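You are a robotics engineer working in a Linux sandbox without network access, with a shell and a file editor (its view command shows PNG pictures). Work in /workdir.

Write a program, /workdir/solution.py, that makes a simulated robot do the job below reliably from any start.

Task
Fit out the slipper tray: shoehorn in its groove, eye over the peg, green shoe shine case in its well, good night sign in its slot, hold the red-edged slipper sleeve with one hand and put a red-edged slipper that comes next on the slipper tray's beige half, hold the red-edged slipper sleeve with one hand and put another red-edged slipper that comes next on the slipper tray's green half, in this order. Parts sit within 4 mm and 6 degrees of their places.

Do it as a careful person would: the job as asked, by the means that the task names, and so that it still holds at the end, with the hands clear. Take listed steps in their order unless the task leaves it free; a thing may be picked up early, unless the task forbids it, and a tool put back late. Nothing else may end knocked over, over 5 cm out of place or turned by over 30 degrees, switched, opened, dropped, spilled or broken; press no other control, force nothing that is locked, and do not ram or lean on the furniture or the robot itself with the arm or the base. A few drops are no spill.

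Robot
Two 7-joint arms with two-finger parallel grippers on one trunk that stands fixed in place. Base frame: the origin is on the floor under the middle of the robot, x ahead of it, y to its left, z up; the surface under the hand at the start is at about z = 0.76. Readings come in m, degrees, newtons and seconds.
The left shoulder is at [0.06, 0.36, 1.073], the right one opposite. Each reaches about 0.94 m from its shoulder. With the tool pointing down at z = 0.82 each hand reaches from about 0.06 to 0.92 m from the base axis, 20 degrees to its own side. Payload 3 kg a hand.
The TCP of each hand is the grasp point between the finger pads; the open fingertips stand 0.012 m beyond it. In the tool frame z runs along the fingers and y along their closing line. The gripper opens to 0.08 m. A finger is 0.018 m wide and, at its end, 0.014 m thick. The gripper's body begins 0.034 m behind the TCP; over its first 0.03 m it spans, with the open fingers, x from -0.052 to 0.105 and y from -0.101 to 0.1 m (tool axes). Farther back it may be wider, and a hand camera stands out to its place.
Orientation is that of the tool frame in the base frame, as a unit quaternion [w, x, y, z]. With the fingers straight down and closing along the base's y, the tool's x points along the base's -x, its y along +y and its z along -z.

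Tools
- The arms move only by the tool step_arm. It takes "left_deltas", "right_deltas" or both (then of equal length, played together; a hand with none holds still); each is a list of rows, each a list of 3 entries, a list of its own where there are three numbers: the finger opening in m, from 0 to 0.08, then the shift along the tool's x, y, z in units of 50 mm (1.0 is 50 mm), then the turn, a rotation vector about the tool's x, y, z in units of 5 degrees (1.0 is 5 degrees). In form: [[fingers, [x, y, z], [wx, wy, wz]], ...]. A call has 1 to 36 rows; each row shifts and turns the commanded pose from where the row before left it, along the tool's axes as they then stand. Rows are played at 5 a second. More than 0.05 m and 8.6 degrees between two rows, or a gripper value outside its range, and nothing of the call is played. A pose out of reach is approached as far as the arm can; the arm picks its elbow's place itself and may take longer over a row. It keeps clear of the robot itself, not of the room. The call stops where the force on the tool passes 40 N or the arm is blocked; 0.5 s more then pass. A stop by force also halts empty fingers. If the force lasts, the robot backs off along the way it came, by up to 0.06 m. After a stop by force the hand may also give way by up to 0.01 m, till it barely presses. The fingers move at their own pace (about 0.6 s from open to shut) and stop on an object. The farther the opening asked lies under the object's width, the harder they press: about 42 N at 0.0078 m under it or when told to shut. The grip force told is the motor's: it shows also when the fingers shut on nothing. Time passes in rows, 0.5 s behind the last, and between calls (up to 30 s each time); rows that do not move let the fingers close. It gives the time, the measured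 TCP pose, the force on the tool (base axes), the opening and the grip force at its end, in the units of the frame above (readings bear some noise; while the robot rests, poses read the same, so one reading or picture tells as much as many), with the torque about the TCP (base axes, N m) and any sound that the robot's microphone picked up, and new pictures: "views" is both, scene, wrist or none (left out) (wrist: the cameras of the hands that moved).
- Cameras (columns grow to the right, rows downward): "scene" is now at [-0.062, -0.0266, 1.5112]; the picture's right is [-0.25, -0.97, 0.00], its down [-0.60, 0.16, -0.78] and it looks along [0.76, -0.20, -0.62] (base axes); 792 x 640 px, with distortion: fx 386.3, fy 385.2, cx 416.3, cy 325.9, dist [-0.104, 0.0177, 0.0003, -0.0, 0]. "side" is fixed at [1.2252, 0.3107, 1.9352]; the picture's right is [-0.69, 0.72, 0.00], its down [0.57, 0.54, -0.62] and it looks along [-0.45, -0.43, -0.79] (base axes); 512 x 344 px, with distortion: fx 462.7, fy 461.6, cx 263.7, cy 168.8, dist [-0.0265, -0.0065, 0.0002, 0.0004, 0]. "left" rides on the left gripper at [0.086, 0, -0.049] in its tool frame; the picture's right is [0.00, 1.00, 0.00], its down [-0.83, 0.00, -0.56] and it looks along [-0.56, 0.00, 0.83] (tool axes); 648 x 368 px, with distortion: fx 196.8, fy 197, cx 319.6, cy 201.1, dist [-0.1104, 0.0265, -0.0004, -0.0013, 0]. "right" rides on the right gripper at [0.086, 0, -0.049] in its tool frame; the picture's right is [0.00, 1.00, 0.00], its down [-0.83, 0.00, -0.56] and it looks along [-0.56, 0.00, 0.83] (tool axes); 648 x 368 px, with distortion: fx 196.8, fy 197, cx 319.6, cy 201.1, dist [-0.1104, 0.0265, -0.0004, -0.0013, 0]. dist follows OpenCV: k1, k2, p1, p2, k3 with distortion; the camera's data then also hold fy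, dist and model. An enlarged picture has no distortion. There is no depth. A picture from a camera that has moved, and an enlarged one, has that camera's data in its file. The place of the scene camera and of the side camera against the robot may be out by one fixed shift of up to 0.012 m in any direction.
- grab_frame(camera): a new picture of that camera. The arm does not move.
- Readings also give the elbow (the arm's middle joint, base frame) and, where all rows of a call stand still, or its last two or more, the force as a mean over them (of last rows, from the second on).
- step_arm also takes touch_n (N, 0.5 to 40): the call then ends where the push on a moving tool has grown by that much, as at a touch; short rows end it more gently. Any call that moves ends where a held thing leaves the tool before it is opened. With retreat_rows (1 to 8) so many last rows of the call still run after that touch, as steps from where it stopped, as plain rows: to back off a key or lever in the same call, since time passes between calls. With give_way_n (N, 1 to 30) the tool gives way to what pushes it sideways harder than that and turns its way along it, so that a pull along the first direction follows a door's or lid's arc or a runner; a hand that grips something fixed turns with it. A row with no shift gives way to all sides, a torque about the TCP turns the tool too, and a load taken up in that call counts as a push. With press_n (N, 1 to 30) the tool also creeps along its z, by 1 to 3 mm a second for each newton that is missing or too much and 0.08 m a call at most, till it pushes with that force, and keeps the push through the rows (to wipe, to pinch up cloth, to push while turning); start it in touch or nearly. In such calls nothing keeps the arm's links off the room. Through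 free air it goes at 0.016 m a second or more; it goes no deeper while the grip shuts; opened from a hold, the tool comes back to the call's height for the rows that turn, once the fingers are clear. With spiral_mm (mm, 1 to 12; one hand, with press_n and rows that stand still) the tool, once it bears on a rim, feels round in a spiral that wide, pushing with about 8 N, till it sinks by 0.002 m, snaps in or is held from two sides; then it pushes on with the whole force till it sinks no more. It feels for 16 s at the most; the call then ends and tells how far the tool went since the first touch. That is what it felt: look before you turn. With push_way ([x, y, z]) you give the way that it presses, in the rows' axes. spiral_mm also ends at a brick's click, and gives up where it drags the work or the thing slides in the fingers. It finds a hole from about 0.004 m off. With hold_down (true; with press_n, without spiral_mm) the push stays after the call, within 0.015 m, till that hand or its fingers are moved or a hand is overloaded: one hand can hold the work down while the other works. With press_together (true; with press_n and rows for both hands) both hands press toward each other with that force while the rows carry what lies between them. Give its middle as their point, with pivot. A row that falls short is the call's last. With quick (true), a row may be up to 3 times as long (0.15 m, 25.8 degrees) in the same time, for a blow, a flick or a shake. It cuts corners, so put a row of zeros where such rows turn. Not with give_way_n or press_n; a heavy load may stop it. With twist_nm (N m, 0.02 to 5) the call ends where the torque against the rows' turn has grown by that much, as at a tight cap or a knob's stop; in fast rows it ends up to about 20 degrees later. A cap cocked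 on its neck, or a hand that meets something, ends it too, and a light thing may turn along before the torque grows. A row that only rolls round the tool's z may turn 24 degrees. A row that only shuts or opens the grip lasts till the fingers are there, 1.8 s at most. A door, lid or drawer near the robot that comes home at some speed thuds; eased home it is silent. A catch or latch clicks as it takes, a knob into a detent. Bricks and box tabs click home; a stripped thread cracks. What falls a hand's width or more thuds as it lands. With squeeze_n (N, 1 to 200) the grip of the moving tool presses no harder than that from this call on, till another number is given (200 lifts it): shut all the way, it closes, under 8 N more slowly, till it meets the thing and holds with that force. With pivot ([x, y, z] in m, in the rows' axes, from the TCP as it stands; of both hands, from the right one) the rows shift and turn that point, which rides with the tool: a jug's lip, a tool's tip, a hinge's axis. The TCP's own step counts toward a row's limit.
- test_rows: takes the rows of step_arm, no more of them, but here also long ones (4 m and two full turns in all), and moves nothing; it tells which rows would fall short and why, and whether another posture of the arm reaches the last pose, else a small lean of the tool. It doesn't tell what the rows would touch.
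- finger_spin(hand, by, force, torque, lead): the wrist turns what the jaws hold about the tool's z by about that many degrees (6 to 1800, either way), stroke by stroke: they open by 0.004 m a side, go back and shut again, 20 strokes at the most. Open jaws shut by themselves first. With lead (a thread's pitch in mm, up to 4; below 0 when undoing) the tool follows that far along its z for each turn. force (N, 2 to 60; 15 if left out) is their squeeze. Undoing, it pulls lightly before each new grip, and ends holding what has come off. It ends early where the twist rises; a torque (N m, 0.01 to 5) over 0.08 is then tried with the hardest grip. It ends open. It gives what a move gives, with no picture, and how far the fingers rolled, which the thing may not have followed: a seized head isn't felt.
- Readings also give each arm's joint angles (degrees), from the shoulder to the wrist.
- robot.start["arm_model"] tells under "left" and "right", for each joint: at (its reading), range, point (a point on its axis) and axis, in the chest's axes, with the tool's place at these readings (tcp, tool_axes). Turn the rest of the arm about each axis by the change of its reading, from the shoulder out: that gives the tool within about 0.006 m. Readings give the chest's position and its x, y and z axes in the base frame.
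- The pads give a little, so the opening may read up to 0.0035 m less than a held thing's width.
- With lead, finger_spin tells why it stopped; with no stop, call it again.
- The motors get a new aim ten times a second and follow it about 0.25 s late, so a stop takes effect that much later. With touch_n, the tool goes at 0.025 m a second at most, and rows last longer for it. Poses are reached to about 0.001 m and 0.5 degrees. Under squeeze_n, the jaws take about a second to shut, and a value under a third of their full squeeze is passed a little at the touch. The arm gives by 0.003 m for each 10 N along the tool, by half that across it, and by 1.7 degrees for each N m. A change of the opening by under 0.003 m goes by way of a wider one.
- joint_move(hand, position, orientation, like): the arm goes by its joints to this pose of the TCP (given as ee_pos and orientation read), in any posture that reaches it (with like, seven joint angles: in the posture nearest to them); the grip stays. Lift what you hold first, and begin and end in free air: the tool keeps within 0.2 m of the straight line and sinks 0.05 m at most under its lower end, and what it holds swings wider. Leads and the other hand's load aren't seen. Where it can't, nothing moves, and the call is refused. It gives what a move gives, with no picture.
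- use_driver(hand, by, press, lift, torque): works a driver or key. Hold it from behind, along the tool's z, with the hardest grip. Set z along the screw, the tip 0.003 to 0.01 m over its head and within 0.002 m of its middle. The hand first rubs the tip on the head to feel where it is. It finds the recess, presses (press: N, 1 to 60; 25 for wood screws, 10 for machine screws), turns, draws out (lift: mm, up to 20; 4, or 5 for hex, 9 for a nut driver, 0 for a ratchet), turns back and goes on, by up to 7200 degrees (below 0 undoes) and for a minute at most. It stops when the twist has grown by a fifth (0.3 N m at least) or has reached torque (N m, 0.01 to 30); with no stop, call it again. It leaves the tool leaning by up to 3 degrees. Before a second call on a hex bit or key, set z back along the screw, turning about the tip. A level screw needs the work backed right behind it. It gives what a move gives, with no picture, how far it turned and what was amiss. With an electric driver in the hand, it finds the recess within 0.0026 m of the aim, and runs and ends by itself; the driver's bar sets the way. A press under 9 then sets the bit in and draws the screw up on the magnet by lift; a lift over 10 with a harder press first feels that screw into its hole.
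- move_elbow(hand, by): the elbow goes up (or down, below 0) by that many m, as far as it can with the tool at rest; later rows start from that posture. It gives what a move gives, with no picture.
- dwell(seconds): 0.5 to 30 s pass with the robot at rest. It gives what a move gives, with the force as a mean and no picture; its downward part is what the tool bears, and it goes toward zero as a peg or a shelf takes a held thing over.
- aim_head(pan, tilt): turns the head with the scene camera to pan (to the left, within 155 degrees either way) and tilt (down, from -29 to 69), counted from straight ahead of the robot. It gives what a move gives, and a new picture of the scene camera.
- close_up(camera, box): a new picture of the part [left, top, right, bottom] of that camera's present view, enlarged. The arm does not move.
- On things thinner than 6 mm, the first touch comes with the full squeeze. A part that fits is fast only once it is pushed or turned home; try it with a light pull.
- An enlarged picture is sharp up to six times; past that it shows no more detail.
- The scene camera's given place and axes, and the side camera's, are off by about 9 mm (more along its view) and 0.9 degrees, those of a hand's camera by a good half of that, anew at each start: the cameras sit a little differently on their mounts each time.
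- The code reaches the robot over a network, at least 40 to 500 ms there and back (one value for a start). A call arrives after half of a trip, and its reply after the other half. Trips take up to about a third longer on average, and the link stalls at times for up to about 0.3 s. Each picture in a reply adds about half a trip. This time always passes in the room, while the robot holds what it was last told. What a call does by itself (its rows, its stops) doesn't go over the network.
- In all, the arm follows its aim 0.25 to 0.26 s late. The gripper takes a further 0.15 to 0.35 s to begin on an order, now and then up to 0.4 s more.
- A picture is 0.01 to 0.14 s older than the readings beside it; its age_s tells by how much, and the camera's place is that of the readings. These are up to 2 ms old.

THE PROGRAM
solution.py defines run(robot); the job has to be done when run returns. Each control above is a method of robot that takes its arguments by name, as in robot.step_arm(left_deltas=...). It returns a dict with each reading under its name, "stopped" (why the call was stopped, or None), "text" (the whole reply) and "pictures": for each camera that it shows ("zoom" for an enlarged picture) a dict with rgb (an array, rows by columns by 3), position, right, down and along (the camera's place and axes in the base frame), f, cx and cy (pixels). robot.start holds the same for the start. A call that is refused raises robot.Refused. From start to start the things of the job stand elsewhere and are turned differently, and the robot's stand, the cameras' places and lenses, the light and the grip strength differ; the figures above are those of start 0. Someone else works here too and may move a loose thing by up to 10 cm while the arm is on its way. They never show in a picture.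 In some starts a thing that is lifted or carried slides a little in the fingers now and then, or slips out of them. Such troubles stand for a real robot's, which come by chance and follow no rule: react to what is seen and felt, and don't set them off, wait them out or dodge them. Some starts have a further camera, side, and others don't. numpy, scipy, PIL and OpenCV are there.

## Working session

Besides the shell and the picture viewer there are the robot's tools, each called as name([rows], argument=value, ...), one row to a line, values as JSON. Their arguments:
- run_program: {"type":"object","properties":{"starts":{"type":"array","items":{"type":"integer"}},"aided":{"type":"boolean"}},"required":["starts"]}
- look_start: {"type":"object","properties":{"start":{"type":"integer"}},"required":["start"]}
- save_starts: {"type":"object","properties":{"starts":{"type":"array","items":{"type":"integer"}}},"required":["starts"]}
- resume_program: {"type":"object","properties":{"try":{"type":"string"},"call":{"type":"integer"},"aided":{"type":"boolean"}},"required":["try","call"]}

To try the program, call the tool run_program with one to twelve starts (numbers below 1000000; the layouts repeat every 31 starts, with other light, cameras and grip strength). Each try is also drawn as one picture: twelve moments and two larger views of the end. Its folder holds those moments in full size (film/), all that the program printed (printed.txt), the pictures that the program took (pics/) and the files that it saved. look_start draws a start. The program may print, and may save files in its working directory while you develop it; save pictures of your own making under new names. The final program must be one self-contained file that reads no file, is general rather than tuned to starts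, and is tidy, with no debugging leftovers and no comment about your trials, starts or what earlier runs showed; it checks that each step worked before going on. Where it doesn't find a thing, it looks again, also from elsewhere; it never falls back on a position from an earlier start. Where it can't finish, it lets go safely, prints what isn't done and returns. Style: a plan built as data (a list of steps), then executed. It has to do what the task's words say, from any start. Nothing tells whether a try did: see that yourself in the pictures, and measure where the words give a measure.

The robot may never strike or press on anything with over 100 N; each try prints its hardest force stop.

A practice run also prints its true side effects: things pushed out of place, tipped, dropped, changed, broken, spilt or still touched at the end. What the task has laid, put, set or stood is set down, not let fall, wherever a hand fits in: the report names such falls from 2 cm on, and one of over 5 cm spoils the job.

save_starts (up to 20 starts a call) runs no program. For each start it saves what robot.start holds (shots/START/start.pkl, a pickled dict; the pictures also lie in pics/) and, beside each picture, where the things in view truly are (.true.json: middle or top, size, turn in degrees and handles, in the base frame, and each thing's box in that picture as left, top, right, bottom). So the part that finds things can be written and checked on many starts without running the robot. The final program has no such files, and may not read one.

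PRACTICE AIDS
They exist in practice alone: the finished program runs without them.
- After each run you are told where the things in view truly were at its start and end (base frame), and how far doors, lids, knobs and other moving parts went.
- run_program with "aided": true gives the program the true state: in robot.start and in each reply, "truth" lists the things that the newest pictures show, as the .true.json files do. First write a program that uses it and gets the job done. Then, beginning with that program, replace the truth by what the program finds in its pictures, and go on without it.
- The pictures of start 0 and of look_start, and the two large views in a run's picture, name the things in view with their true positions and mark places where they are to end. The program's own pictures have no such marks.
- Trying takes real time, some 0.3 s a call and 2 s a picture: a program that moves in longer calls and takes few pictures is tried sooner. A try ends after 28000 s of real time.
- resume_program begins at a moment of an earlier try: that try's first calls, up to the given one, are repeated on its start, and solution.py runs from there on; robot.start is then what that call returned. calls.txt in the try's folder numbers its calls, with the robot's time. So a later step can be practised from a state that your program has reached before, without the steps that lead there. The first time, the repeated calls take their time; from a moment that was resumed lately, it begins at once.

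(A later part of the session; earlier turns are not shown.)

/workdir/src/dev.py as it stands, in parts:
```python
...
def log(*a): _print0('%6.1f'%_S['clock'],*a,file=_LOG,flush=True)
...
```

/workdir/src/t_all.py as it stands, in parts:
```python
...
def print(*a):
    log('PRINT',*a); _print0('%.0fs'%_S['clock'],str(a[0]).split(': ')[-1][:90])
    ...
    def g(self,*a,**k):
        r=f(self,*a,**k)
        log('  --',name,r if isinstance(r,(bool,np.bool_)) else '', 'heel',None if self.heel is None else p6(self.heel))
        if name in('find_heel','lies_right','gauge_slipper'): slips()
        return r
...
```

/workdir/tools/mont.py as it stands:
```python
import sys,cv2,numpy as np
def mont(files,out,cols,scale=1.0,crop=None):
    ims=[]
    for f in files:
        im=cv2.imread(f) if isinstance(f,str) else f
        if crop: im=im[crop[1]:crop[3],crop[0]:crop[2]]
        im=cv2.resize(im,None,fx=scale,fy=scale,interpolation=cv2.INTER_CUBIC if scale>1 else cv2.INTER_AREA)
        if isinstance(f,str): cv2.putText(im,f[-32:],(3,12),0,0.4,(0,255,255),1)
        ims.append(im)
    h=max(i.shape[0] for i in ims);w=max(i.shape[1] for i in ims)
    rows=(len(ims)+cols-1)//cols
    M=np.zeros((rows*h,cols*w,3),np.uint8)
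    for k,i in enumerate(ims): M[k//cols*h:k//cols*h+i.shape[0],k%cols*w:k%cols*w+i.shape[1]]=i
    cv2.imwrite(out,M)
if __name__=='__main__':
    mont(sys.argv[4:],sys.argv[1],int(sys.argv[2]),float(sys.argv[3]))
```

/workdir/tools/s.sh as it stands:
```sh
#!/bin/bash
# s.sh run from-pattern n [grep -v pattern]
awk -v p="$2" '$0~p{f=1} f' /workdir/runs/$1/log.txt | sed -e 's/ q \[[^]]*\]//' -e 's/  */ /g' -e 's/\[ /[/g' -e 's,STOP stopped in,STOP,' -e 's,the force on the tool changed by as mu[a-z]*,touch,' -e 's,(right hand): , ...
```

```bash
cd /workdir; cat tools/smoke.py; ls runs/031*; ls runs/031*/* | head -60; ls shots | head -50
```

```text
# kinematic fake robot: runs the code paths of solution.py with stubbed sight, with and without random setbacks
import os,pickle,sys,random,types,io,contextlib,traceback,numpy as np; os.chdir('/tmp')
from scipy.spatial.transform import Rotation
M=types.ModuleType('sol'); sys.modules['sol']=M; G=M.__dict__; exec(compile(open('/workdir/solution.py').read(),'solution.py','exec'),G)
ST=pickle.load(open('/workdir/shots/0/start.pkl','rb')); frame,twist=G['frame'],G['twist']
P={'p':0.0}; bad=lambda k=1:random.random()<k*P['p']
def up(name,var):
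    f=sys._getframe(1)
    while f:
        if f.f_code.co_name==name: return f.f_locals.get(var,True)
        f=f.f_back
class R:
    class Refused(Exception): pass
    def __init__(s):
        s.start=ST; s.r={k:v for k,v in ST.items() if k not in('pictures','truth')}; s.pose={h:G['Arm'](None,h,ST).pose for h in('left','right')}; s.held=0
    def step_arm(s,**k):
        stop=None
        for h in('left','right'):
            for o,sh,t in k.get(h+'_deltas',[]):
                assert 0<=o<=0.08 and np.linalg.norm(sh)<=1.0001 and np.linalg.norm(t)<=1.72,(o,sh,t)
                s.pose[h]=s.pose[h]@twist(np.r_[np.multiply(sh,0.05),np.radians(t)*5]); w=o
                if o==0 and h=='left': w=0 if bad() else 0.0015
                if h=='right':
                    if o>0: s.held=0
                    elif 'squeeze_n' in k: s.held=0.07 if up('pinch_heel','x') else (up('pick','width') or up('take','width') or 0.07)-0.001
                    elif s.held and bad(0.03): s.held=0; stop='the held thing left the tool'
                    w=o or s.held
                s.r[h+'_grip_width']=w; s.r[h+'_grip_force']=30*(o==0)
            if h+'_deltas' in k: assert 1<=len(k[h+'_deltas'])<=36,len(k[h+'_deltas'])
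            s.r[h+'_ee_pos']=s.pose[h][:3,3].tolist(); x,y,z,w=Rotation.from_matrix(s.pose[h][:3,:3]).as_quat(); s.r[h+'_orientation']=[w,x,y,z]
        return {**s.r,'stopped':stop or ('touch' if 'touch_n' in k and bad() else None),'text':''}
    def test_rows(s,**k): return {'text':'every row is in reach'}
    def grab_frame(s,camera):
        C=s.pose['right']@G['CAMERA_IN_TOOL']; p={**ST['pictures']['right'],'position':C[:3,3],'right':C[:3,0],'down':C[:3,1],'along':C[:3,2]}
        return {'pictures':{'right':p,'zoom':p},'text':''}
    def close_up(s,camera,box):
        assert 0<=box[0]<box[2]<=648 and 0<=box[1]<box[3]<=368,box; return s.grab_frame(camera)
W={G['TRAY']:frame((0.826,-0.325,0.76)),G['HORN']:frame((0.48,-0.2,0.76),15),G['CASE']:frame((0.63,-0.3,0.76),8),G['SIGN']:frame((0.632,-0.166,0.7648),-7),G['SLEEVE']:frame((0.59,-0.085,0.76),90)}
def cal(self):
    self.left.move(G['LEFT_REST']); self.survey(G['TRAY'],G['HORN'],G['CASE'],G['SIGN'],G['SLEEVE'])
G['Desk'].spot=lambda self,v,t,*a,**k:None if bad() else self.places.get(t,W.get(t,frame((0.7,-0.3,0.76))))
G['fit']=lambda v,e,p,*a,**k:(p,0.0 if bad() else 1.0)
sc=G['scan']; G['scan']=lambda v,e,p,*a,**k:(sc(v,e,p,*a,**k),p)[1]
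G['redness']=lambda v,p:np.ones(len(p))
G['PLAN'][0].action=cal
if 'dump' in G: G['dump']=lambda:0; G['_spot0']=None
for seed in range(int(sys.argv[1]) if len(sys.argv)>1 else 3):
    random.seed(seed); P['p']=0.15*bool(seed); o=io.StringIO()
    with contextlib.redirect_stdout(o): G['run'](R())
    t=o.getvalue()
    if 'Traceback' in t: print(t[t.index('Traceback'):][-900:]); break
    print(seed,len(t.splitlines()),[l[:70] for l in t.splitlines() if 'Not done' in l or 'fitted' in l or not seed])
runs/031_start31:
calls.txt
film
film.png
log.txt
pics
printed.txt
solution.py
v013_0.jpg
v019_0.jpg
v021_0.jpg
v027_0.jpg
v031_0.jpg
v031_1.jpg
views.pkl

runs/031_start33:
calls.txt
film
film.png
log.txt
pics
printed.txt
solution.py
v013_0.jpg
v019_0.jpg
v021_0.jpg
v027_0.jpg
v031_0.jpg
v031_1.jpg
v038_0.jpg
v038_1.jpg
v045_0.jpg
v045_1.jpg
v049_0.jpg
v049_1.jpg
v056_0.jpg
v056_1.jpg
v062_0.jpg
v062_1.jpg
v066_0.jpg
v066_1.jpg
v073_0.jpg
v073_1.jpg
v079_0.jpg
v079_1.jpg
v081_0.jpg
v083_0.jpg
v091_0.jpg
v091_1.jpg
v100_0.jpg
v100_1.jpg
v103_2.jpg
v103_3.jpg
v118_0.jpg
v118_1.jpg
v125_0.jpg
v125_1.jpg
v129_0.jpg
v129_1.jpg
v132_2.jpg
v132_3.jpg
v141_0.jpg
v141_1.jpg
v148_0.jpg
v148_1.jpg
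v152_0.jpg
v152_1.jpg
v155_2.jpg
v155_3.jpg
v162_0.jpg
v162_1.jpg
v170_0.jpg
v170_1.jpg
v174_0.jpg
v174_1.jpg
v177_2.jpg
v177_3.jpg
v186_0.jpg
v186_1.jpg
v194_0.jpg
v194_1.jpg
v198_0.jpg
v198_1.jpg
v201_2.jpg
v201_3.jpg
v209_0.jpg
v209_1.jpg
v217_0.jpg
v217_1.jpg
v220_0.jpg
v220_1.jpg
v223_2.jpg
v223_3.jpg
v237_0.jpg
v237_1.jpg
v244_0.jpg
v244_1.jpg
views.pkl

runs/031_start34:
calls.txt
film
film.png
log.txt
pics
printed.txt
solution.py
v013_0.jpg
v019_0.jpg
v023_0.jpg
v023_1.jpg
v030_0.jpg
v030_1.jpg
v036_0.jpg
v036_1.jpg
v040_0.jpg
v040_1.jpg
v044_0.jpg
v044_1.jpg
v051_0.jpg
v051_1.jpg
v058_0.jpg
v058_1.jpg
v065_0.jpg
v065_1.jpg
v072_0.jpg
v072_1.jpg
v079_0.jpg
v079_1.jpg
v086_0.jpg
v086_1.jpg
v093_0.jpg
v093_1.jpg
v100_0.jpg
v100_1.jpg
v107_0.jpg
v107_1.jpg
v114_0.jpg
v114_1.jpg
v121_0.jpg
v121_1.jpg
v128_0.jpg
v128_1.jpg
v135_0.jpg
v135_1.jpg
v142_0.jpg
v142_1.jpg
v149_0.jpg
v149_1.jpg
v156_0.jpg
v156_1.jpg
v163_0.jpg
v163_1.jpg
v170_0.jpg
v170_1.jpg
v177_0.jpg
v177_1.jpg
v184_0.jpg
v184_1.jpg
v191_0.jpg
v191_1.jpg
v198_0.jpg
v198_1.jpg
v205_0.jpg
v205_1.jpg
v212_0.jpg
v212_1.jpg
v219_0.jpg
v219_1.jpg
v226_0.jpg
v226_1.jpg
v233_0.jpg
v233_1.jpg
v240_0.jpg
v240_1.jpg
v247_0.jpg
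v247_1.jpg
v254_0.jpg
v254_1.jpg
v261_0.jpg
v261_1.jpg
v268_0.jpg
v268_1.jpg
v275_0.jpg
v275_1.jpg
v282_0.jpg
v282_1.jpg
v289_0.jpg
v289_1.jpg
v296_0.jpg
v296_1.jpg
v303_0.jpg
v303_1.jpg
v310_0.jpg
v310_1.jpg
v317_0.jpg
v317_1.jpg
v324_0.jpg
v324_1.jpg
views.pkl

runs/031_start38:
calls.txt
film
film.png
log.txt
pics
printed.txt
solution.py
v013_0.jpg
v019_0.jpg
v023_0.jpg
v023_1.jpg
v031_0.jpg
v031_1.jpg
v038_0.jpg
v038_1.jpg
v042_0.jpg
v042_1.jpg
v049_0.jpg
v049_1.jpg
v055_0.jpg
v055_1.jpg
v059_0.jpg
v059_1.jpg
views.pkl

runs/031_start42:
calls.txt
film
film.png
log.txt
pics
printed.txt
solution.py
v013_0.jpg
v019_0.jpg
v023_0.jpg
v023_1.jpg
v030_0.jpg
v030_1.jpg
v036_0.jpg
v036_1.jpg
v040_0.jpg
v040_1.jpg
v047_0.jpg
v047_1.jpg
v053_0.jpg
v053_1.jpg
v058_0.jpg
v058_1.jpg
v065_0.jpg
v065_1.jpg
v071_0.jpg
v071_1.jpg
v075_0.jpg
v075_1.jpg
v082_0.jpg
v082_1.jpg
v085_0.jpg
v085_1.jpg
v088_0.jpg
v088_1.jpg
v091_0.jpg
v091_1.jpg
v094_0.jpg
v094_1.jpg
views.pkl

runs/031_start44:
calls.txt
film
film.png
log.txt
pics
printed.txt
solution.py
v013_0.jpg
v019_0.jpg
v021_0.jpg
v027_0.jpg
v031_0.jpg
v031_1.jpg
v038_0.jpg
v038_1.jpg
v050_0.jpg
v050_1.jpg
v057_0.jpg
v057_1.jpg
v063_0.jpg
v063_1.jpg
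v067_0.jpg
v067_1.jpg
v074_0.jpg
v074_1.jpg
v080_0.jpg
v080_1.jpg
v084_0.jpg
v084_1.jpg
v091_0.jpg
v091_1.jpg
v097_0.jpg
v097_1.jpg
v099_0.jpg
v101_0.jpg
v109_0.jpg
v109_1.jpg
v118_0.jpg
v118_1.jpg
v121_2.jpg
v121_3.jpg
v138_0.jpg
v138_1.jpg
v145_0.jpg
v145_1.jpg
v160_0.jpg
v160_1.jpg
v163_2.jpg
v163_3.jpg
v182_0.jpg
v182_1.jpg
v187_0.jpg
v187_1.jpg
v190_2.jpg
v190_3.jpg
views.pkl

runs/031_start47:
calls.txt
film
film.png
log.txt
pics
printed.txt
solution.py
v013_0.jpg
v019_0.jpg
v023_0.jpg
v023_1.jpg
v030_0.jpg
v030_1.jpg
v038_0.jpg
v038_1.jpg
v042_0.jpg
v042_1.jpg
v046_0.jpg
v046_1.jpg
v053_0.jpg
v053_1.jpg
v056_0.jpg
v056_1.jpg
v059_0.jpg
v059_1.jpg
v066_0.jpg
v066_1.jpg
v070_0.jpg
v070_1.jpg
v076_0.jpg
v076_1.jpg
v083_0.jpg
v083_1.jpg
v089_0.jpg
v089_1.jpg
v091_0.jpg
v093_0.jpg
v109_0.jpg
v109_1.jpg
v118_0.jpg
v118_1.jpg
v123_0.jpg
v123_1.jpg
v126_0.jpg
v126_1.jpg
v135_0.jpg
v135_1.jpg
v142_0.jpg
v142_1.jpg
v145_0.jpg
v145_1.jpg
v154_0.jpg
v154_1.jpg
v159_0.jpg
v159_1.jpg
v162_2.jpg
v162_3.jpg
v167_0.jpg
v167_1.jpg
v170_2.jpg
v170_3.jpg
v175_0.jpg
v175_1.jpg
v178_2.jpg
v178_3.jpg
v183_0.jpg
v183_1.jpg
v186_2.jpg
v186_3.jpg
v191_0.jpg
v191_1.jpg
v194_2.jpg
v194_3.jpg
views.pkl

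runs/031_start49:
calls.txt
film
film.png
log.txt
pics
printed.txt
solution.py
v013_0.jpg
v019_0.jpg
v021_0.jpg
v027_0.jpg
v031_0.jpg
v031_1.jpg
v043_0.jpg
v043_1.jpg
v050_0.jpg
v050_1.jpg
v056_0.jpg
v056_1.jpg
v060_0.jpg
v060_1.jpg
v067_0.jpg
v067_1.jpg
v074_0.jpg
v074_1.jpg
v077_0.jpg
v083_0.jpg
v087_0.jpg
v087_1.jpg
v094_0.jpg
v094_1.jpg
v101_0.jpg
v101_1.jpg
v105_0.jpg
v105_1.jpg
v112_0.jpg
v112_1.jpg
v119_0.jpg
v119_1.jpg
v121_0.jpg
v123_0.jpg
v131_0.jpg
v131_1.jpg
v140_0.jpg
v140_1.jpg
v143_2.jpg
v143_3.jpg
v158_0.jpg
v158_1.jpg
v166_0.jpg
v166_1.jpg
v170_0.jpg
v170_1.jpg
v173_2.jpg
v173_3.jpg
v180_0.jpg
v180_1.jpg
v187_0.jpg
v187_1.jpg
v191_0.jpg
v191_1.jpg
v194_2.jpg
v194_3.jpg
v202_0.jpg
v202_1.jpg
v209_0.jpg
v209_1.jpg
v213_0.jpg
v213_1.jpg
v216_2.jpg
v216_3.jpg
v225_0.jpg
v225_1.jpg
v233_0.jpg
v233_1.jpg
v237_0.jpg
v237_1.jpg
v240_2.jpg
v240_3.jpg
v248_0.jpg
v248_1.jpg
v257_0.jpg
v257_1.jpg
views.pkl

runs/031_start51:
calls.txt
film
film.png
log.txt
pics
printed.txt
solution.py
v013_0.jpg
v019_0.jpg
v021_0.jpg
v027_0.jpg
v031_0.jpg
v031_1.jpg
v038_0.jpg
v038_1.jpg
v045_0.jpg
v045_1.jpg
v049_0.jpg
v049_1.jpg
v056_0.jpg
v056_1.jpg
v063_0.jpg
v063_1.jpg
views.pkl

runs/031_start52:
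calls.txt
film
film.png
log.txt
pics
printed.txt
solution.py
v013_0.jpg
v019_0.jpg
v023_0.jpg
v023_1.jpg
v030_0.jpg
v030_1.jpg
v036_0.jpg
v036_1.jpg
v040_0.jpg
v040_1.jpg
v047_0.jpg
v047_1.jpg
v053_0.jpg
v053_1.jpg
v057_0.jpg
v057_1.jpg
v064_0.jpg
v064_1.jpg
v071_0.jpg
v071_1.jpg
v077_0.jpg
v077_1.jpg
v079_0.jpg
v081_0.jpg
v089_0.jpg
v089_1.jpg
v098_0.jpg
v098_1.jpg
v101_2.jpg
v101_3.jpg
v117_0.jpg
v117_1.jpg
v126_0.jpg
v126_1.jpg
v130_0.jpg
v130_1.jpg
v133_2.jpg
v133_3.jpg
v142_0.jpg
v142_1.jpg
v145_2.jpg
v145_3.jpg
v150_0.jpg
v150_1.jpg
v153_2.jpg
v153_3.jpg
v158_0.jpg
v158_1.jpg
v161_2.jpg
v161_3.jpg
views.pkl

runs/031_start56:
calls.txt
film
film.png
log.txt
pics
printed.txt
solution.py
v013_0.jpg
v019_0.jpg
v023_0.jpg
v023_1.jpg
v030_0.jpg
v030_1.jpg
v036_0.jpg
v036_1.jpg
v040_0.jpg
v040_1.jpg
v044_0.jpg
v044_1.jpg
v051_0.jpg
v051_1.jpg
v059_0.jpg
v059_1.jpg
v062_0.jpg
v068_0.jpg
v072_0.jpg
v072_1.jpg
views.pkl

runs/031_start59:
calls.txt
film
film.png
log.txt
pics
printed.txt
solution.py
v013_0.jpg
v019_0.jpg
v023_0.jpg
v023_1.jpg
v030_0.jpg
v030_1.jpg
v038_0.jpg
v038_1.jpg
v042_0.jpg
v042_1.jpg
v049_0.jpg
v049_1.jpg
v055_0.jpg
v055_1.jpg
v059_0.jpg
v059_1.jpg
v063_0.jpg
v063_1.jpg
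v070_0.jpg
v070_1.jpg
v077_0.jpg
v077_1.jpg
v079_0.jpg
v081_0.jpg
v101_0.jpg
v101_1.jpg
v110_0.jpg
v110_1.jpg
v117_0.jpg
v117_1.jpg
v120_0.jpg
v120_1.jpg
v130_0.jpg
v130_1.jpg
v139_0.jpg
v139_1.jpg
v142_2.jpg
v142_3.jpg
v161_0.jpg
v161_1.jpg
v166_0.jpg
v166_1.jpg
v169_0.jpg
v169_1.jpg
v178_0.jpg
v178_1.jpg
v187_0.jpg
v187_1.jpg
v196_0.jpg
v196_1.jpg
v206_0.jpg
v206_1.jpg
v215_0.jpg
v215_1.jpg
v224_0.jpg
v224_1.jpg
v233_0.jpg
v233_1.jpg
v243_0.jpg
v243_1.jpg
v252_0.jpg
v252_1.jpg
v261_0.jpg
v261_1.jpg
v270_0.jpg
v270_1.jpg
views.pkl
runs/031_start31/calls.txt
runs/031_start31/film.png
runs/031_start31/log.txt
runs/031_start31/printed.txt
runs/031_start31/solution.py
runs/031_start31/v013_0.jpg
runs/031_start31/v019_0.jpg
runs/031_start31/v021_0.jpg
runs/031_start31/v027_0.jpg
runs/031_start31/v031_0.jpg
runs/031_start31/v031_1.jpg
runs/031_start31/views.pkl
runs/031_start33/calls.txt
runs/031_start33/film.png
runs/031_start33/log.txt
runs/031_start33/printed.txt
runs/031_start33/solution.py
runs/031_start33/v013_0.jpg
runs/031_start33/v019_0.jpg
runs/031_start33/v021_0.jpg
runs/031_start33/v027_0.jpg
runs/031_start33/v031_0.jpg
runs/031_start33/v031_1.jpg
runs/031_start33/v038_0.jpg
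runs/031_start33/v038_1.jpg
runs/031_start33/v045_0.jpg
runs/031_start33/v045_1.jpg
runs/031_start33/v049_0.jpg
runs/031_start33/v049_1.jpg
runs/031_start33/v056_0.jpg
runs/031_start33/v056_1.jpg
runs/031_start33/v062_0.jpg
runs/031_start33/v062_1.jpg
runs/031_start33/v066_0.jpg
runs/031_start33/v066_1.jpg
runs/031_start33/v073_0.jpg
runs/031_start33/v073_1.jpg
runs/031_start33/v079_0.jpg
runs/031_start33/v079_1.jpg
runs/031_start33/v081_0.jpg
runs/031_start33/v083_0.jpg
runs/031_start33/v091_0.jpg
runs/031_start33/v091_1.jpg
runs/031_start33/v100_0.jpg
runs/031_start33/v100_1.jpg
runs/031_start33/v103_2.jpg
runs/031_start33/v103_3.jpg
runs/031_start33/v118_0.jpg
runs/031_start33/v118_1.jpg
runs/031_start33/v125_0.jpg
runs/031_start33/v125_1.jpg
runs/031_start33/v129_0.jpg
runs/031_start33/v129_1.jpg
runs/031_start33/v132_2.jpg
runs/031_start33/v132_3.jpg
runs/031_start33/v141_0.jpg
runs/031_start33/v141_1.jpg
runs/031_start33/v148_0.jpg
runs/031_start33/v148_1.jpg
runs/031_start33/v152_0.jpg
0
1
10
11
12
13
14
15
16
17
18
19
2
20
21
22
23
24
25
26
27
28
29
3
30
4
5
6
7
8
9
```

```bash
cd /workdir; W=170 tools/s.sh 031_start47 "== hold the sleeve" 70 "redness|travel|fit check"
```

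```text
125.0 == hold the sleeve and put a slipper on the beige half
133.3 spot slipper sleeve [589.1 63.5 760. 0. -0. 89.7]
137.8 #92 move<hold_sleeve l 15 [589.7 347.9 802.4 -90.5 0.2 -0. ] F [-0.2, -0.2, 0.1] w30.0/0.2 g0/16 
137.8 fit > #93 share 0.97 change [-0.1 -0. 0. -0. -0. 0. ] at [589.1 63.4 760. 0. -0. 89.7]
137.8 fit > #93 share 0.92 change [-0.1 0.2 0. -0. -0. -0.1] at [589. 63.4 760. 0. -0. 89.7]
139.4 #94 move<_pinch<hold_sleeve l 3 [589.6 347.8 803.8 -90.5 0.2 -0. ] F [0.1, 1.0, -0.5] w30.0/0.2 g0/15 
141.2 #95 feel<_pinch<hold_sleeve l 9 [589.8 347.2 790.4 -90.5 0.2 -0. ] F [0.4, 1.2, 1.5] w30.0/0.2 g0/16 STOP row 5 (left hand): touch 
142.7 #96 press<_pinch<hold_sleeve l 4 [590. 347.2 790. -90.5 0.2 -0. ] F [0.0, 1.3, 7.3] w30.0/0.2 g0/16 
149.4 #97 grip<_pinch<hold_sleeve l 6 [589.6 346.8 790.1 -90.2 -0.2 0.3] F [-0.3, 0.2, 7.7] w2.1/0.2 g3/16 
149.4 PINCH plain t6.7 w2.1 g3
150.7 #98 move<_pinch<hold_sleeve l 3 [589. 347.7 802.6 -90.2 -0. -0.2] F [0.5, 0.7, 0.0] w30.3/0.2 g0/16 
152.3 #99 feel<_pinch<hold_sleeve l 9 [589.9 347.7 790.6 -90.2 -0. -0.2] F [-0.7, -0.1, -0.1] w30.3/0.2 g0/16 STOP row 5 (left hand): touch 
153.8 #100 press<_pinch<hold_sleeve l 4 [590. 347.9 790. -90.2 0. 0. ] F [-0.6, 0.0, 6.3] w30.3/0.2 g0/16 
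160.5 #101 press<_pinch<hold_sleeve l 6 [590.2 348. 790.2 -90.2 -0.1 0.1] F [0.8, 0.7, 6.0] w1.8/0.2 g4/16 
160.5 PINCH press t6.7 w1.8 g4
161.8 #102 move<_pinch<hold_sleeve l 3 [588.6 347.3 802. -90.2 -0.1 0.1] F [0.3, 1.1, 0.1] w29.7/0.2 g0/16 
163.5 #103 feel<_pinch<hold_sleeve l 9 [590.5 348.3 790.2 -90.2 -0.1 0.1] F [0.6, 0.1, 2.4] w29.7/0.2 g0/15 STOP row 5 (left hand): touch 
165.0 #104 press<_pinch<hold_sleeve l 4 [590.4 347.8 789.8 -90.2 -0.2 0.1] F [0.3, 0.3, 5.4] w29.7/0.2 g0/16 
168.1 #105 grip<_pinch<hold_sleeve l 6 [590.7 347.4 790. -90.3 0. 0.2] F [1.1, 0.8, 4.0] w1.6/0.2 g20/16 
168.1 PINCH plain t3.1 w1.6 g20
170.8 #106 move<hold_sleeve l 10 [589.3 415.7 867.5 -90.3 0.4 -0.1] F [-0.1, 0.2, -0.9] w1.6/0.2 g20/16 
172.2 fit find_heel #109 share 0.79 change [-0.2 2.4 0.1 -0. -1.4 -3.7] at [591.3 195.5 763.3 1. -1.2 80.1]
172.2 -- find_heel heel [591.3 195.5 763.3 0. 0. 80.1]
172.2 SLIP heel [596. 197.5 765.5] toe [588. 433.5 833.5] yaw 91.9 roll -1
172.2 SLIP heel [597. 196. 772.] toe [587.5 431.5 841.5] yaw 92.3 roll 0
172.2 SLEEVE [0.592, 0.305, 0.813] [[667, 163, 770], [636, 441, 854], [541, 442, 867], [527, 158, 770]]
172.2 -- is_bare False heel [591.3 195.5 763.3 0. 0. 80.1]
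174.1 #110 move<drag_heel r 2 [577.5 130.2 797.2 -100.1 30. -0.3] F [0.6, 0.5, -0.4] w1.6/0.2 g20/16 
176.2 #111 move<drag_heel r 7 [593.8 209.3 797.5 -99.8 29.8 0.1] F [0.0, 0.1, 0.0] w1.6/0.2 g20/16 
178.1 #112 feel<drag_heel r 13 [594.8 209.3 791.4 -100. 29.9 0.1] F [0.5, -0.1, 1.8] w1.6/0.2 g20/16 STOP row 6 touch 
179.6 #113 press<drag_heel r 4 [594.6 209.3 788.9 -99.9 30.1 0.2] F [0.8, 1.5, 4.3] w1.6/0.2 g20/15 
183.6 #114 press<drag_heel r 17 [594.1 114.1 775.2 -99.9 30.3 0. ] F [-0.4, 5.1, 5.6] w1.6/0.2 g20/16 
184.9 #115 move<nudge<drag_heel r 3 [593.7 101. 791.8 -99.9 30.2 0.1] F [0.1, 0.2, 0.4] w1.6/0.2 g20/16 
186.4 fit find_heel #118 share 0.44 change [2.3 1.3 -0. 0. 0.5 -0.3] at [641.3 167.3 763.2 -0.5 0.4 103.7]
190.5 spot slipper for the beige half [1024.8 -772.2 759.9 0. -0. -69.7]
195.1 fit find_heel #123 share 0.68 change [0.9 -6.6 -0. 0. -0.9 6.4] at [1015.7 -780.1 763.2 -0.4 -0.8 -51.3]
201.6 fit find_heel #126 share 0.87 change [2.6 2.8 0.3 -0. -4.9 -4. ] at [593.9 187. 763.5 3.8 -3.9 85.7]
201.6 -- find_heel heel [593.9 187. 763.5 0. 0. 85.7]
201.6 SLIP heel [597. 187. 771.] toe [587.5 424. 836. ] yaw 92.3 roll -2
201.6 SLIP heel [597. 193. 765.] toe [586. 430.5 829.5] yaw 92.7 roll -2
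201.6 SLEEVE [0.593, 0.305, 0.811] [[669, 163, 771], [634, 442, 860], [539, 441, 858], [541, 155, 781]]
201.6 -- is_bare False heel [593.9 187. 763.5 0. 0. 85.7]
203.5 #127 move<drag_heel r 2 [589.5 120.4 797.3 -94.3 30. -0.2] F [0.5, 0.9, 0.6] w1.6/0.2 g20/15 
205.5 #128 move<drag_heel r 7 [595.8 202. 796.7 -94.3 29.9 -0.1] F [0.4, -0.7, 0.5] w1.6/0.2 g20/15 
207.3 #129 feel<drag_heel r 13 [596.3 202.4 791. -94.3 30. -0.2] F [0.0, -1.0, 0.5] w1.6/0.2 g20/16 STOP row 5 touch 
208.8 #130 press<drag_heel r 4 [596.7 203.1 788.7 -94.3 30.1 -0.1] F [-0.5, 1.8, 5.0] w1.6/0.2 g20/16 
212.4 #131 press<drag_heel r 15 [595.8 116.3 775.1 -94.3 30. 0. ] F [-0.1, 2.7, 2.6] w1.6/0.2 g20/16 
213.7 #132 move<nudge<drag_heel r 3 [594.3 103.6 793. -94.3 30. 0. ] F [-0.6, -1.4, 0.1] w1.6/0.2 g20/16 
215.2 fit find_heel #135 share 0.44 change [2.6 -4.4 0. 0. -0.5 6.6] at [570. 164.5 763.2 0.3 -0.4 86.4]
218.9 spot slipper for the beige half None
221.6 spot slipper for the beige half [955.8 -653. 759.9 -0. 0. 162.7]
224.5 fit find_heel #142 share 0.00 change [0. -0. 0. 0. 0. 0.] at [1050. -619.4 763.2 0. 0. 138.7]
229.2 fit find_heel #145 share 0.85 change [-0.6 1.6 0.3 -0. -4.4 -3.5] at [594.1 185.8 763.4 3.4 -3.4 86.2]
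229.2 -- find_heel heel [594.1 185.8 763.4 0. 0. 86.3]
229.2 SLIP heel [597. 186. 770.5] toe [587.5 423.5 835. ] yaw 92.3 roll -1
229.2 SLIP heel [597. 192.5 765.5] toe [585.5 429.5 828. ] yaw 92.8 roll -1
229.2 SLEEVE [0.593, 0.306, 0.81] [[670, 164, 769], [633, 442, 860], [539, 440, 860], [548, 157, 781]]
229.2 -- is_bare False heel [594.1 185.8 763.4 0. 0. 86.3]
231.1 #146 move<drag_heel r 2 [589.4 121. 795.7 -93.8 29.8 -0.3] F [0.2, 0.6, -1.3] w1.6/0.2 g20/16 
233.2 #147 move<drag_heel r 7 [594.7 199.5 797. -93.6 30.1 -0.1] F [-1.4, -0.9, 1.4] w1.6/0.2 g20/16 
235.1 #148 feel<drag_heel r 13 [594.6 200.2 791.2 -93.6 30.2 0. ] F [-0.3, 0.0, 1.5] w1.6/0.2 g20/16 STOP row 6 touch 
236.6 #149 press<drag_heel r 4 [595. 201.2 788.6 -93.5 30.3 0.1] F [-1.1, 1.0, 6.5] w1.6/0.2 g20/16 
240.3 #150 press<drag_heel r 15 [593.3 117.1 775. -93.4 30.3 0.2] F [-1.0, 6.0, 7.3] w1.6/0.2 g20/16 
241.6 #151 move<nudge<drag_heel r 3 [592.8 103.8 790.8 -93.4 29.9 0.2] F [-0.7, -0.3, 0.4] w1.6/0.2 g20/15 
243.1 fit find_heel #154 share 0.29 change [-0.7 -3.5 0. 0. 0.5 3.3] at [567.4 164.6 763.2 -0.3 0.4 89.5]
246.8 spot slipper for the beige half [1027.7 -772.5 759.9 0. -0. -75.4]
251.7 fit find_heel #159 share 0.73 change [1.8 -2.6 -0. 0.1 -1.5 2.6] at [1014.7 -780.8 763.2 -0.6 -1.4 -48.7]
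251.7 -- find_heel heel [1014.7 -780.8 763.2 0. 0. -48.7]
251.7 SLIP heel [596. 186. 770.5] toe [587.5 423.5 833.5] yaw 92.0 roll -1
251.7 SLIP heel [596. 192. 765.5] toe [586. 429.5 827. ] yaw 92.4 roll -1
```

View /workdir/runs/031_start47/film.png

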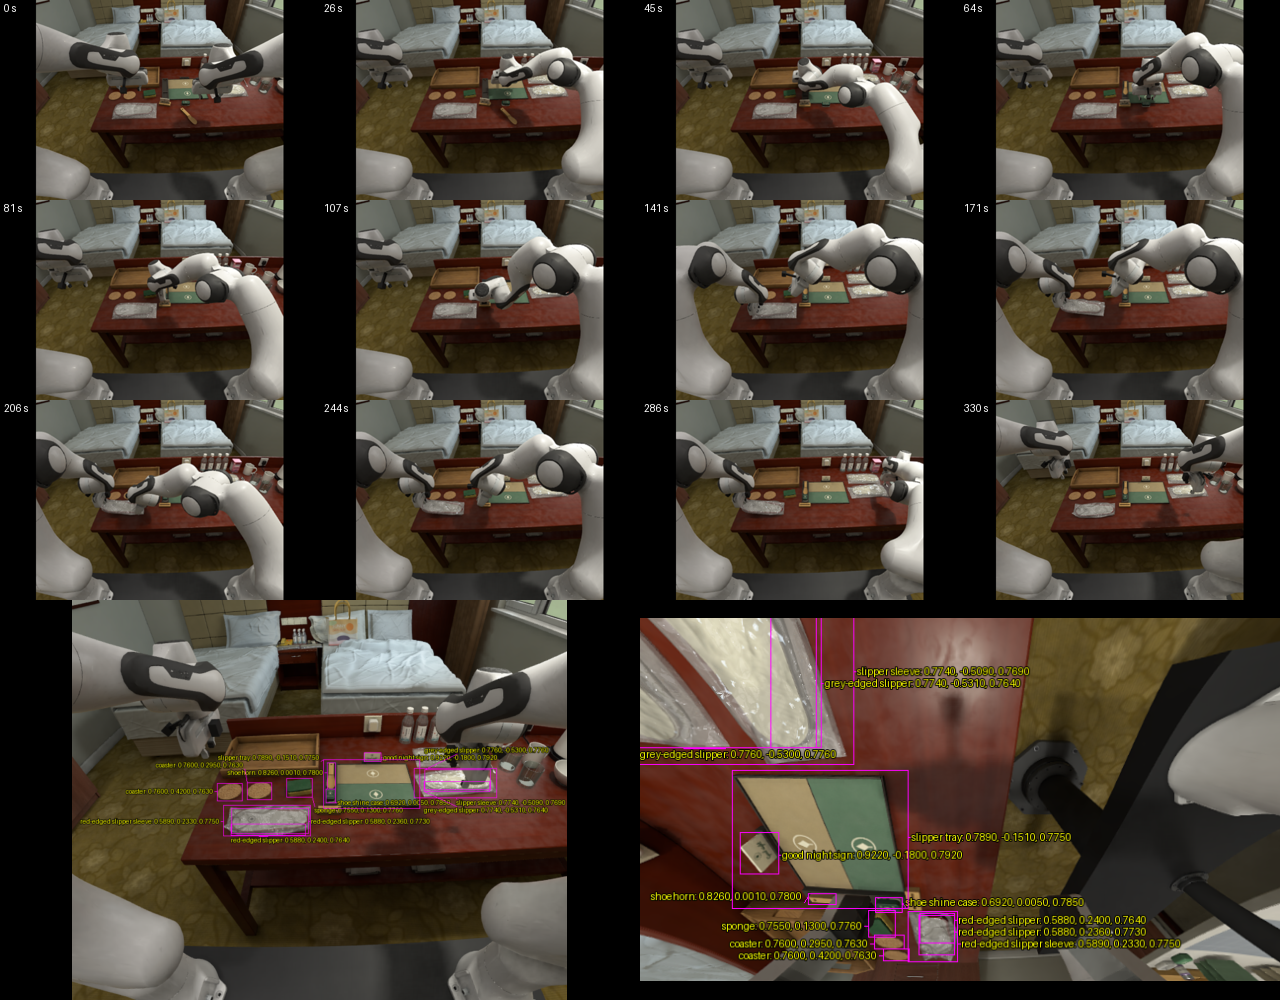

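```bash
cd /workdir; python3 tools/mont.py view/a.png 3 0.75 runs/031_start47/v109_0.jpg runs/031_start47/v109_1.jpg runs/031_start47/v126_1.jpg runs/031_start52/v089_0.jpg runs/031_start52/v089_1.jpg runs/031_start59/v101_1.jpg runs/031_start44/v109_1.jpg runs/031_start49/v131_1.jpg runs/031_start33/v091_1.jpg; for s in 52 44 49 33 59; do echo "--- $s"; W=150 tools/s.sh 031_start$s "== hold the sleeve" 400 "redness|travel|fit check" | grep -E "drag_heel|SLIP|SLEEVE|PINCH" | head -14 | grep -vE "move<drag|nudge"; done
```

```text
--- 52
134.5 PINCH press t3.1 w1.6 g29
138.6 SLIP heel [590. 78. 771.] toe [590. 319. 819.] yaw 90.0 roll 0
138.6 SLIP heel [590. 79. 764.] toe [590. 320. 811.5] yaw 90.0 roll 0
138.6 SLEEVE [0.591, 0.2, 0.807] [[653, 51, 783], [654, 352, 835], [526, 350, 839], [530, 50, 784]]
144.2 #92 feel<drag_heel r 13 [589.3 91.8 788.6 -90.5 30. 0. ] F [0.8, 0.6, 1.6] w1.6/0.0 g29/23 STOP row 7 touch 
145.6 #93 press<drag_heel r 4 [589.5 92.4 786.9 -90.5 30. 0. ] F [-1.4, 0.9, 5.4] w1.6/0.0 g29/23 
149.1 #94 press<drag_heel r 14 [589.2 14.2 786.6 -90.3 30.2 0.2] F [-0.9, 4.0, 7.2] w1.6/0.0 g29/22 
151.8 SLIP heel [589. 1.5 770. ] toe [593. 247.5 775.5] yaw 89.1 roll -2
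151.8 SLIP heel [590. 4.5 763. ] toe [594. 250.5 766. ] yaw 89.1 roll 0
151.8 SLEEVE [0.592, 0.211, 0.793] [[657, 340, 843], [531, 354, 828], [520, 70, 766], [656, 63, 772]]
187.5 SLIP heel [855.5 -402.5 776.5] toe [861. -156. 770.] yaw 88.7 roll -3
--- 44
147.9 PINCH press t2.6 w1.4 g36
151.9 SLIP heel [588.5 33.5 771. ] toe [590. 272.5 829. ] yaw 89.6 roll 0
151.9 SLIP heel [588. 34.5 765. ] toe [590. 274. 821.] yaw 89.5 roll 0
151.9 SLEEVE [0.591, 0.147, 0.811] [[642, -4, 789], [655, 299, 834], [526, 296, 842], [539, -4, 790]]
157.5 #112 feel<drag_heel r 13 [589.8 48. 789. -85.6 29.9 -0.1] F [0.4, -0.2, 2.9] w1.4/0.0 g37/26 STOP row 7 touch 
158.9 #113 press<drag_heel r 4 [590.6 47.9 787.1 -85.5 30. 0. ] F [-1.6, 0.5, 5.8] w1.4/0.0 g37/26 
162.6 #114 press<drag_heel r 15 [589.9 -34.6 786.7 -85.5 30.1 0.1] F [-0.7, 2.9, 5.7] w1.4/0.0 g38/27 
165.2 SLIP heel [589. -48.5 770. ] toe [592. 197.5 776. ] yaw 89.3 roll -2
165.2 SLIP heel [589. -42.5 763. ] toe [593. 203.5 766. ] yaw 89.1 roll 0
165.2 SLEEVE [0.592, 0.161, 0.793] [[652, 300, 832], [532, 304, 829], [518, 21, 766], [652, 15, 777]]
248.4 SLIP heel [817.5 -465. 773.5] toe [863. -706.5 764.5] yaw -79.3 roll -1
--- 49
220.0 PINCH press t3.5 w1.9 g22
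224.6 SLIP heel [590. 84. 765.] toe [590.5 324. 821.5] yaw 89.9 roll 0
224.6 SLIP heel [590. 83.5 771. ] toe [590. 322. 829.] yaw 90.0 roll 0
224.6 SLEEVE [0.592, 0.197, 0.81] [[645, 46, 789], [657, 349, 835], [526, 345, 842], [539, 46, 789]]
232.0 #134 feel<drag_heel r 13 [590.8 98. 789. -85.6 30.1 -0.2] F [-0.7, -0.4, 1.5] w1.9/0.0 g22/18 STOP row 7 touch 
233.7 #135 press<drag_heel r 4 [591.3 98.8 786.9 -85.5 30.1 -0.2] F [-0.6, 0.2, 6.6] w1.9/0.0 g22/17 
237.6 #136 press<drag_heel r 15 [590.4 14.1 786.8 -85.4 30.4 0.1] F [-0.2, 2.4, 6.2] w1.9/0.0 g22/18 
240.8 SLIP heel [590. 0.5 770. ] toe [592. 246. 776.] yaw 89.5 roll -2
240.8 SLIP heel [590. 5.5 763. ] toe [593. 251.5 766.5] yaw 89.3 roll 0
240.8 SLEEVE [0.594, 0.21, 0.792] [[660, 66, 774], [659, 340, 842], [531, 352, 830], [521, 72, 763]]
280.5 SLIP heel [856.5 -401. 777.5] toe [863.5 -155. 770. ] yaw 88.4 roll -3
--- 33
124.2 PINCH plain t3.3 w1.5 g24
128.5 SLIP heel [591. 84. 771.] toe [589.5 323. 829. ] yaw 90.4 roll 0
128.5 SLIP heel [590. 85. 765.] toe [590. 324. 821.] yaw 90.0 roll 0
128.5 SLEEVE [0.591, 0.197, 0.81] [[645, 47, 789], [657, 348, 837], [525, 346, 842], [537, 46, 788]]
134.4 #94 feel<drag_heel r 13 [590. 97.1 789.2 -93.9 29.9 -0.1] F [-0.8, 0.2, 1.5] w1.5/0.0 g24/16 STOP row 7 touch 
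135.9 #95 press<drag_heel r 4 [590.2 97.2 787.3 -94. 30. -0.1] F [-0.5, 1.8, 4.7] w1.5/0.0 g24/17 
139.5 #96 press<drag_heel r 15 [590.4 13.5 786.6 -93.8 30. -0. ] F [0.3, 3.0, 7.4] w1.5/0.0 g24/16 
142.3 SLIP heel [591. -3.5 770. ] toe [592.5 242.5 776. ] yaw 89.7 roll -2
142.3 SLIP heel [591. 3.5 763. ] toe [593. 249.5 766.5] yaw 89.5 roll 0
142.3 SLEEVE [0.594, 0.211, 0.794] [[658, 65, 773], [660, 336, 847], [530, 350, 832], [522, 75, 768]]
177.9 SLIP heel [864. -404. 779.5] toe [865. -153. 771.] yaw 89.8 roll -3
--- 59
135.6 PINCH press t6.8 w1.4 g7
146.9 PINCH plain t6.7 w1.5 g7
158.3 PINCH press t6.7 w1.8 g3
169.6 PINCH plain t6.7 w1.8 g4
173.9 SLIP heel [592. 198.5 765.5] toe [589. 435.5 831.5] yaw 90.7 roll -1
173.9 SLIP heel [593. 197.5 771.5] toe [589. 433.5 839.5] yaw 91.0 roll -1
173.9 SLEEVE [0.59, 0.309, 0.813] [[660, 165, 767], [636, 445, 864], [539, 437, 846], [519, 164, 772]]
179.8 #104 feel<drag_heel r 13 [593.7 210.5 791. -82.5 30.2 -0.2] F [-1.1, 0.8, 1.5] w1.7/0.3 g4/0 STOP row 6 touch 
181.4 #105 press<drag_heel r 4 [593.7 210.9 788.4 -82.5 30.3 -0.1] F [-1.7, 0.1, 5.0] w1.7/0.3 g4/0 
185.5 #106 press<drag_heel r 17 [591.7 117.7 775.1 -82.3 30.2 0.2] F [-1.8, 7.3, 9.2] w1.7/0.3 g4/0 
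202.8 SLIP heel [590. 185.5 770.5] toe [589.5 423.5 832.5] yaw 90.1 roll -1
```

View /workdir/view/a.png

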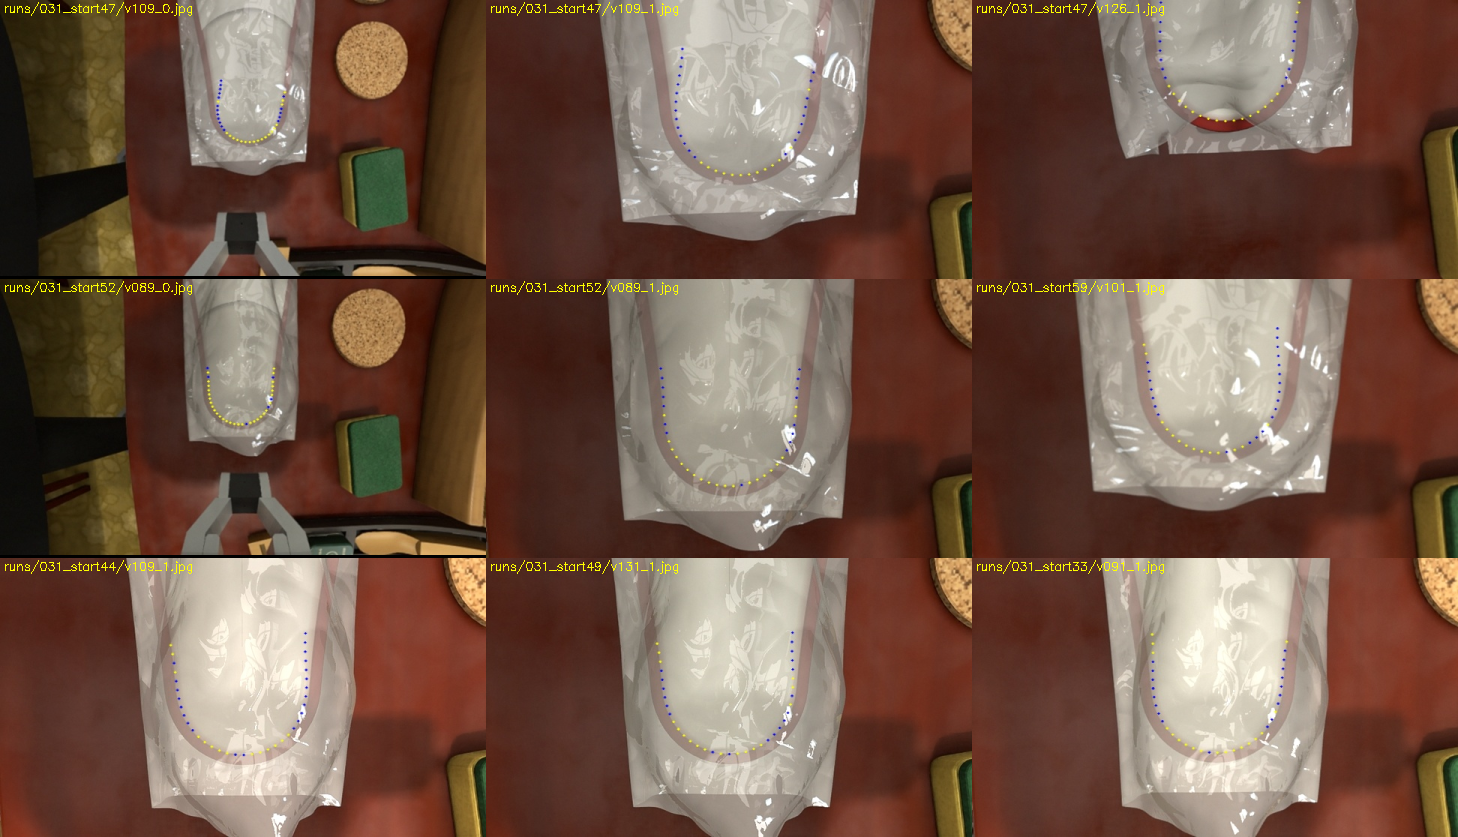

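```bash
cd /workdir; for r in $(ls runs | tail -75); do [ -f runs/$r/log.txt ] || continue; python3 - "$r" <<'E'
import sys,re
r=sys.argv[1]; L=open(f'/workdir/runs/{r}/log.txt').read().splitlines()
prev=None; out=[]; tprev=0
for l in L:
    m=re.match(r'\s*([\d.]+)\s+#(\d+) (\S+) l (\d+) \[(.*?)\] F \[(.*?)\] w([\d.]+)/\S+ g(\d+)',l)
    if m:
        t=float(m[1]); w=float(m[7]); p=[float(x) for x in m[5].split()]
        if prev and prev[0]>20 and w<12: out.append('(%.0f,%.0f,z%.1f Fz%s t%.1f w%.1f g%s)'%(p[0],p[1],prev[1],prev[2],t-tprev,w,m[8]))
        prev=(w,p[2],m[6].split(',')[2].strip())
    m2=re.match(r'\s*([\d.]+)',l)
    if m2 and '#' in l and 'fit' not in l: tprev=float(m2[1])
sl=[l for l in L if 'SLEEVE' in l]
if out: print(r,' '.join(out))
E
done
```

```text
029_start18 (591,237,z789.7 Fz14.0 t3.5 w2.0 g32) (587,233,z789.6 Fz6.1 t4.9 w1.4 g32) (588,239,z790.4 Fz13.6 t6.7 w2.7 g4) (588,250,z790.5 Fz7.0 t3.3 w1.9 g28) (586,225,z790.7 Fz6.4 t6.7 w4.4 g5) (548,259,z790.2 Fz7.2 t2.5 w0.2 g24) (589,238,z790.4 Fz13.2 t6.7 w2.6 g8) (589,234,z790.1 Fz6.8 t6.7 w2.0 g6) (588,238,z790.6 Fz13.2 t6.8 w4.0 g4) (589,249,z790.5 Fz7.4 t6.8 w1.9 g10) (587,226,z791.1 Fz6.6 t3.3 w1.9 g32) (549,260,z790.3 Fz7.7 t2.3 w0.0 g25) (548,261,z867.9 Fz0.1 t2.1 w0.2 g25)
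030_start14 (592,347,z790.3 Fz5.6 t6.7 w2.0 g4) (592,347,z789.7 Fz5.7 t6.8 w2.3 g4) (593,348,z789.8 Fz11.3 t3.9 w1.7 g32) (592,344,z789.6 Fz6.0 t4.5 w1.8 g32) (593,348,z790.4 Fz5.6 t3.3 w1.8 g32) (592,348,z790.1 Fz6.5 t3.6 w1.8 g32) (592,348,z789.6 Fz11.9 t6.7 w5.7 g3) (592,344,z789.8 Fz6.0 t3.9 w2.0 g32) (592,348,z790.7 Fz6.0 t3.6 w1.8 g32) (592,348,z790.1 Fz5.9 t3.5 w1.7 g32) (593,348,z789.8 Fz12.8 t3.6 w1.8 g32) (592,344,z789.7 Fz4.7 t4.0 w1.7 g32)
030_start18 (592,248,z790.0 Fz7.1 t6.7 w1.7 g8) (592,248,z789.8 Fz6.4 t6.7 w3.3 g4)
031_start33 (591,247,z790.0 Fz6.6 t3.3 w1.5 g24)
031_start44 (592,199,z789.9 Fz5.4 t2.6 w1.4 g36)
031_start47 (590,347,z790.0 Fz7.3 t6.7 w2.1 g3) (590,348,z790.0 Fz6.3 t6.7 w1.8 g4) (591,347,z789.8 Fz5.4 t3.1 w1.6 g20)
031_start49 (591,247,z790.1 Fz6.3 t3.5 w1.9 g22)
031_start52 (592,248,z789.9 Fz5.4 t3.1 w1.6 g29)
031_start59 (590,348,z789.9 Fz6.2 t6.8 w1.4 g7) (590,347,z789.9 Fz5.7 t6.7 w1.5 g7) (590,348,z789.9 Fz6.2 t6.7 w1.8 g3) (590,348,z790.2 Fz5.5 t6.7 w1.8 g4)
```

```bash
cd /workdir; ls runs | awk -F_ '{print $1}' | uniq -c | tr '\n' ' '; echo; for r in $(ls runs); do [ -f runs/$r/log.txt ] || continue; python3 - "$r" <<'E'
import sys,re
r=sys.argv[1]; L=open(f'/workdir/runs/{r}/log.txt').read().splitlines()
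if r[:3] in('031',): sys.exit()
prev=None; out=[]; tprev=0; want=False
for l in L:
    m=re.match(r'\s*([\d.]+)\s+#(\d+) (\S+) l (\d+) \[(.*?)\] F \[(.*?)\] w([\d.]+)/\S+',l)
    if m:
        t=float(m[1]); w=float(m[7]); p=[float(x) for x in m[5].split()]
        if prev and prev[0]>20 and w<12: out.append('(y%.0f t%.1f w%.1f)'%(p[1],t-tprev,w)); want=True
        prev=(w,p[2],m[6].split(',')[2].strip())
    m2=re.match(r'\s*([\d.]+)',l)
    if m2 and '#' in l and 'fit' not in l: tprev=float(m2[1])
    if want and 'SLEEVE' in l and '[[' in l:
        c=eval(l[l.index('[['):]); c.sort(key=lambda p:p[1]); out.append('gape %d,%d'%(c[0][2]-760,c[1][2]-760)); want=False
if out: print(r,' '.join(out)[:330])
E
done
```

```text
      1 004       1 005       1 006       1 007       6 008       4 009       1 010       3 011       1 012       3 013       1 014       1 015       1 016       1 017       1 018      10 019       4 020       6 021       6 022       2 023       4 024       4 025       4 026       3 027       2 028       2 029       2 030      12 031 
027_start13 (y200 t6.8 w1.7) gape 21,23
027_start14 (y348 t6.7 w1.6) gape 27,28
027_start18 (y247 t6.7 w1.8) gape 23,25
028_start14 (y354 t6.7 w2.0) (y355 t3.7 w1.7)
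028_start18 (y237 t3.1 w1.4) (y240 t6.7 w1.8)
029_start18 (y237 t3.5 w2.0) (y233 t4.9 w1.4) (y239 t6.7 w2.7) (y250 t3.3 w1.9) (y225 t6.7 w4.4) (y259 t2.5 w0.2) (y238 t6.7 w2.6) (y234 t6.7 w2.0) (y238 t6.8 w4.0) (y249 t6.8 w1.9) (y226 t3.3 w1.9) (y260 t2.3 w0.0) (y261 t2.1 w0.2)
030_start14 (y347 t6.7 w2.0) (y347 t6.8 w2.3) (y348 t3.9 w1.7) (y344 t4.5 w1.8) (y348 t3.3 w1.8) (y348 t3.6 w1.8) (y348 t6.7 w5.7) (y344 t3.9 w2.0) (y348 t3.6 w1.8) (y348 t3.5 w1.7) (y348 t3.6 w1.8) (y344 t4.0 w1.7)
030_start18 (y248 t6.7 w1.7) (y248 t6.7 w3.3)
```

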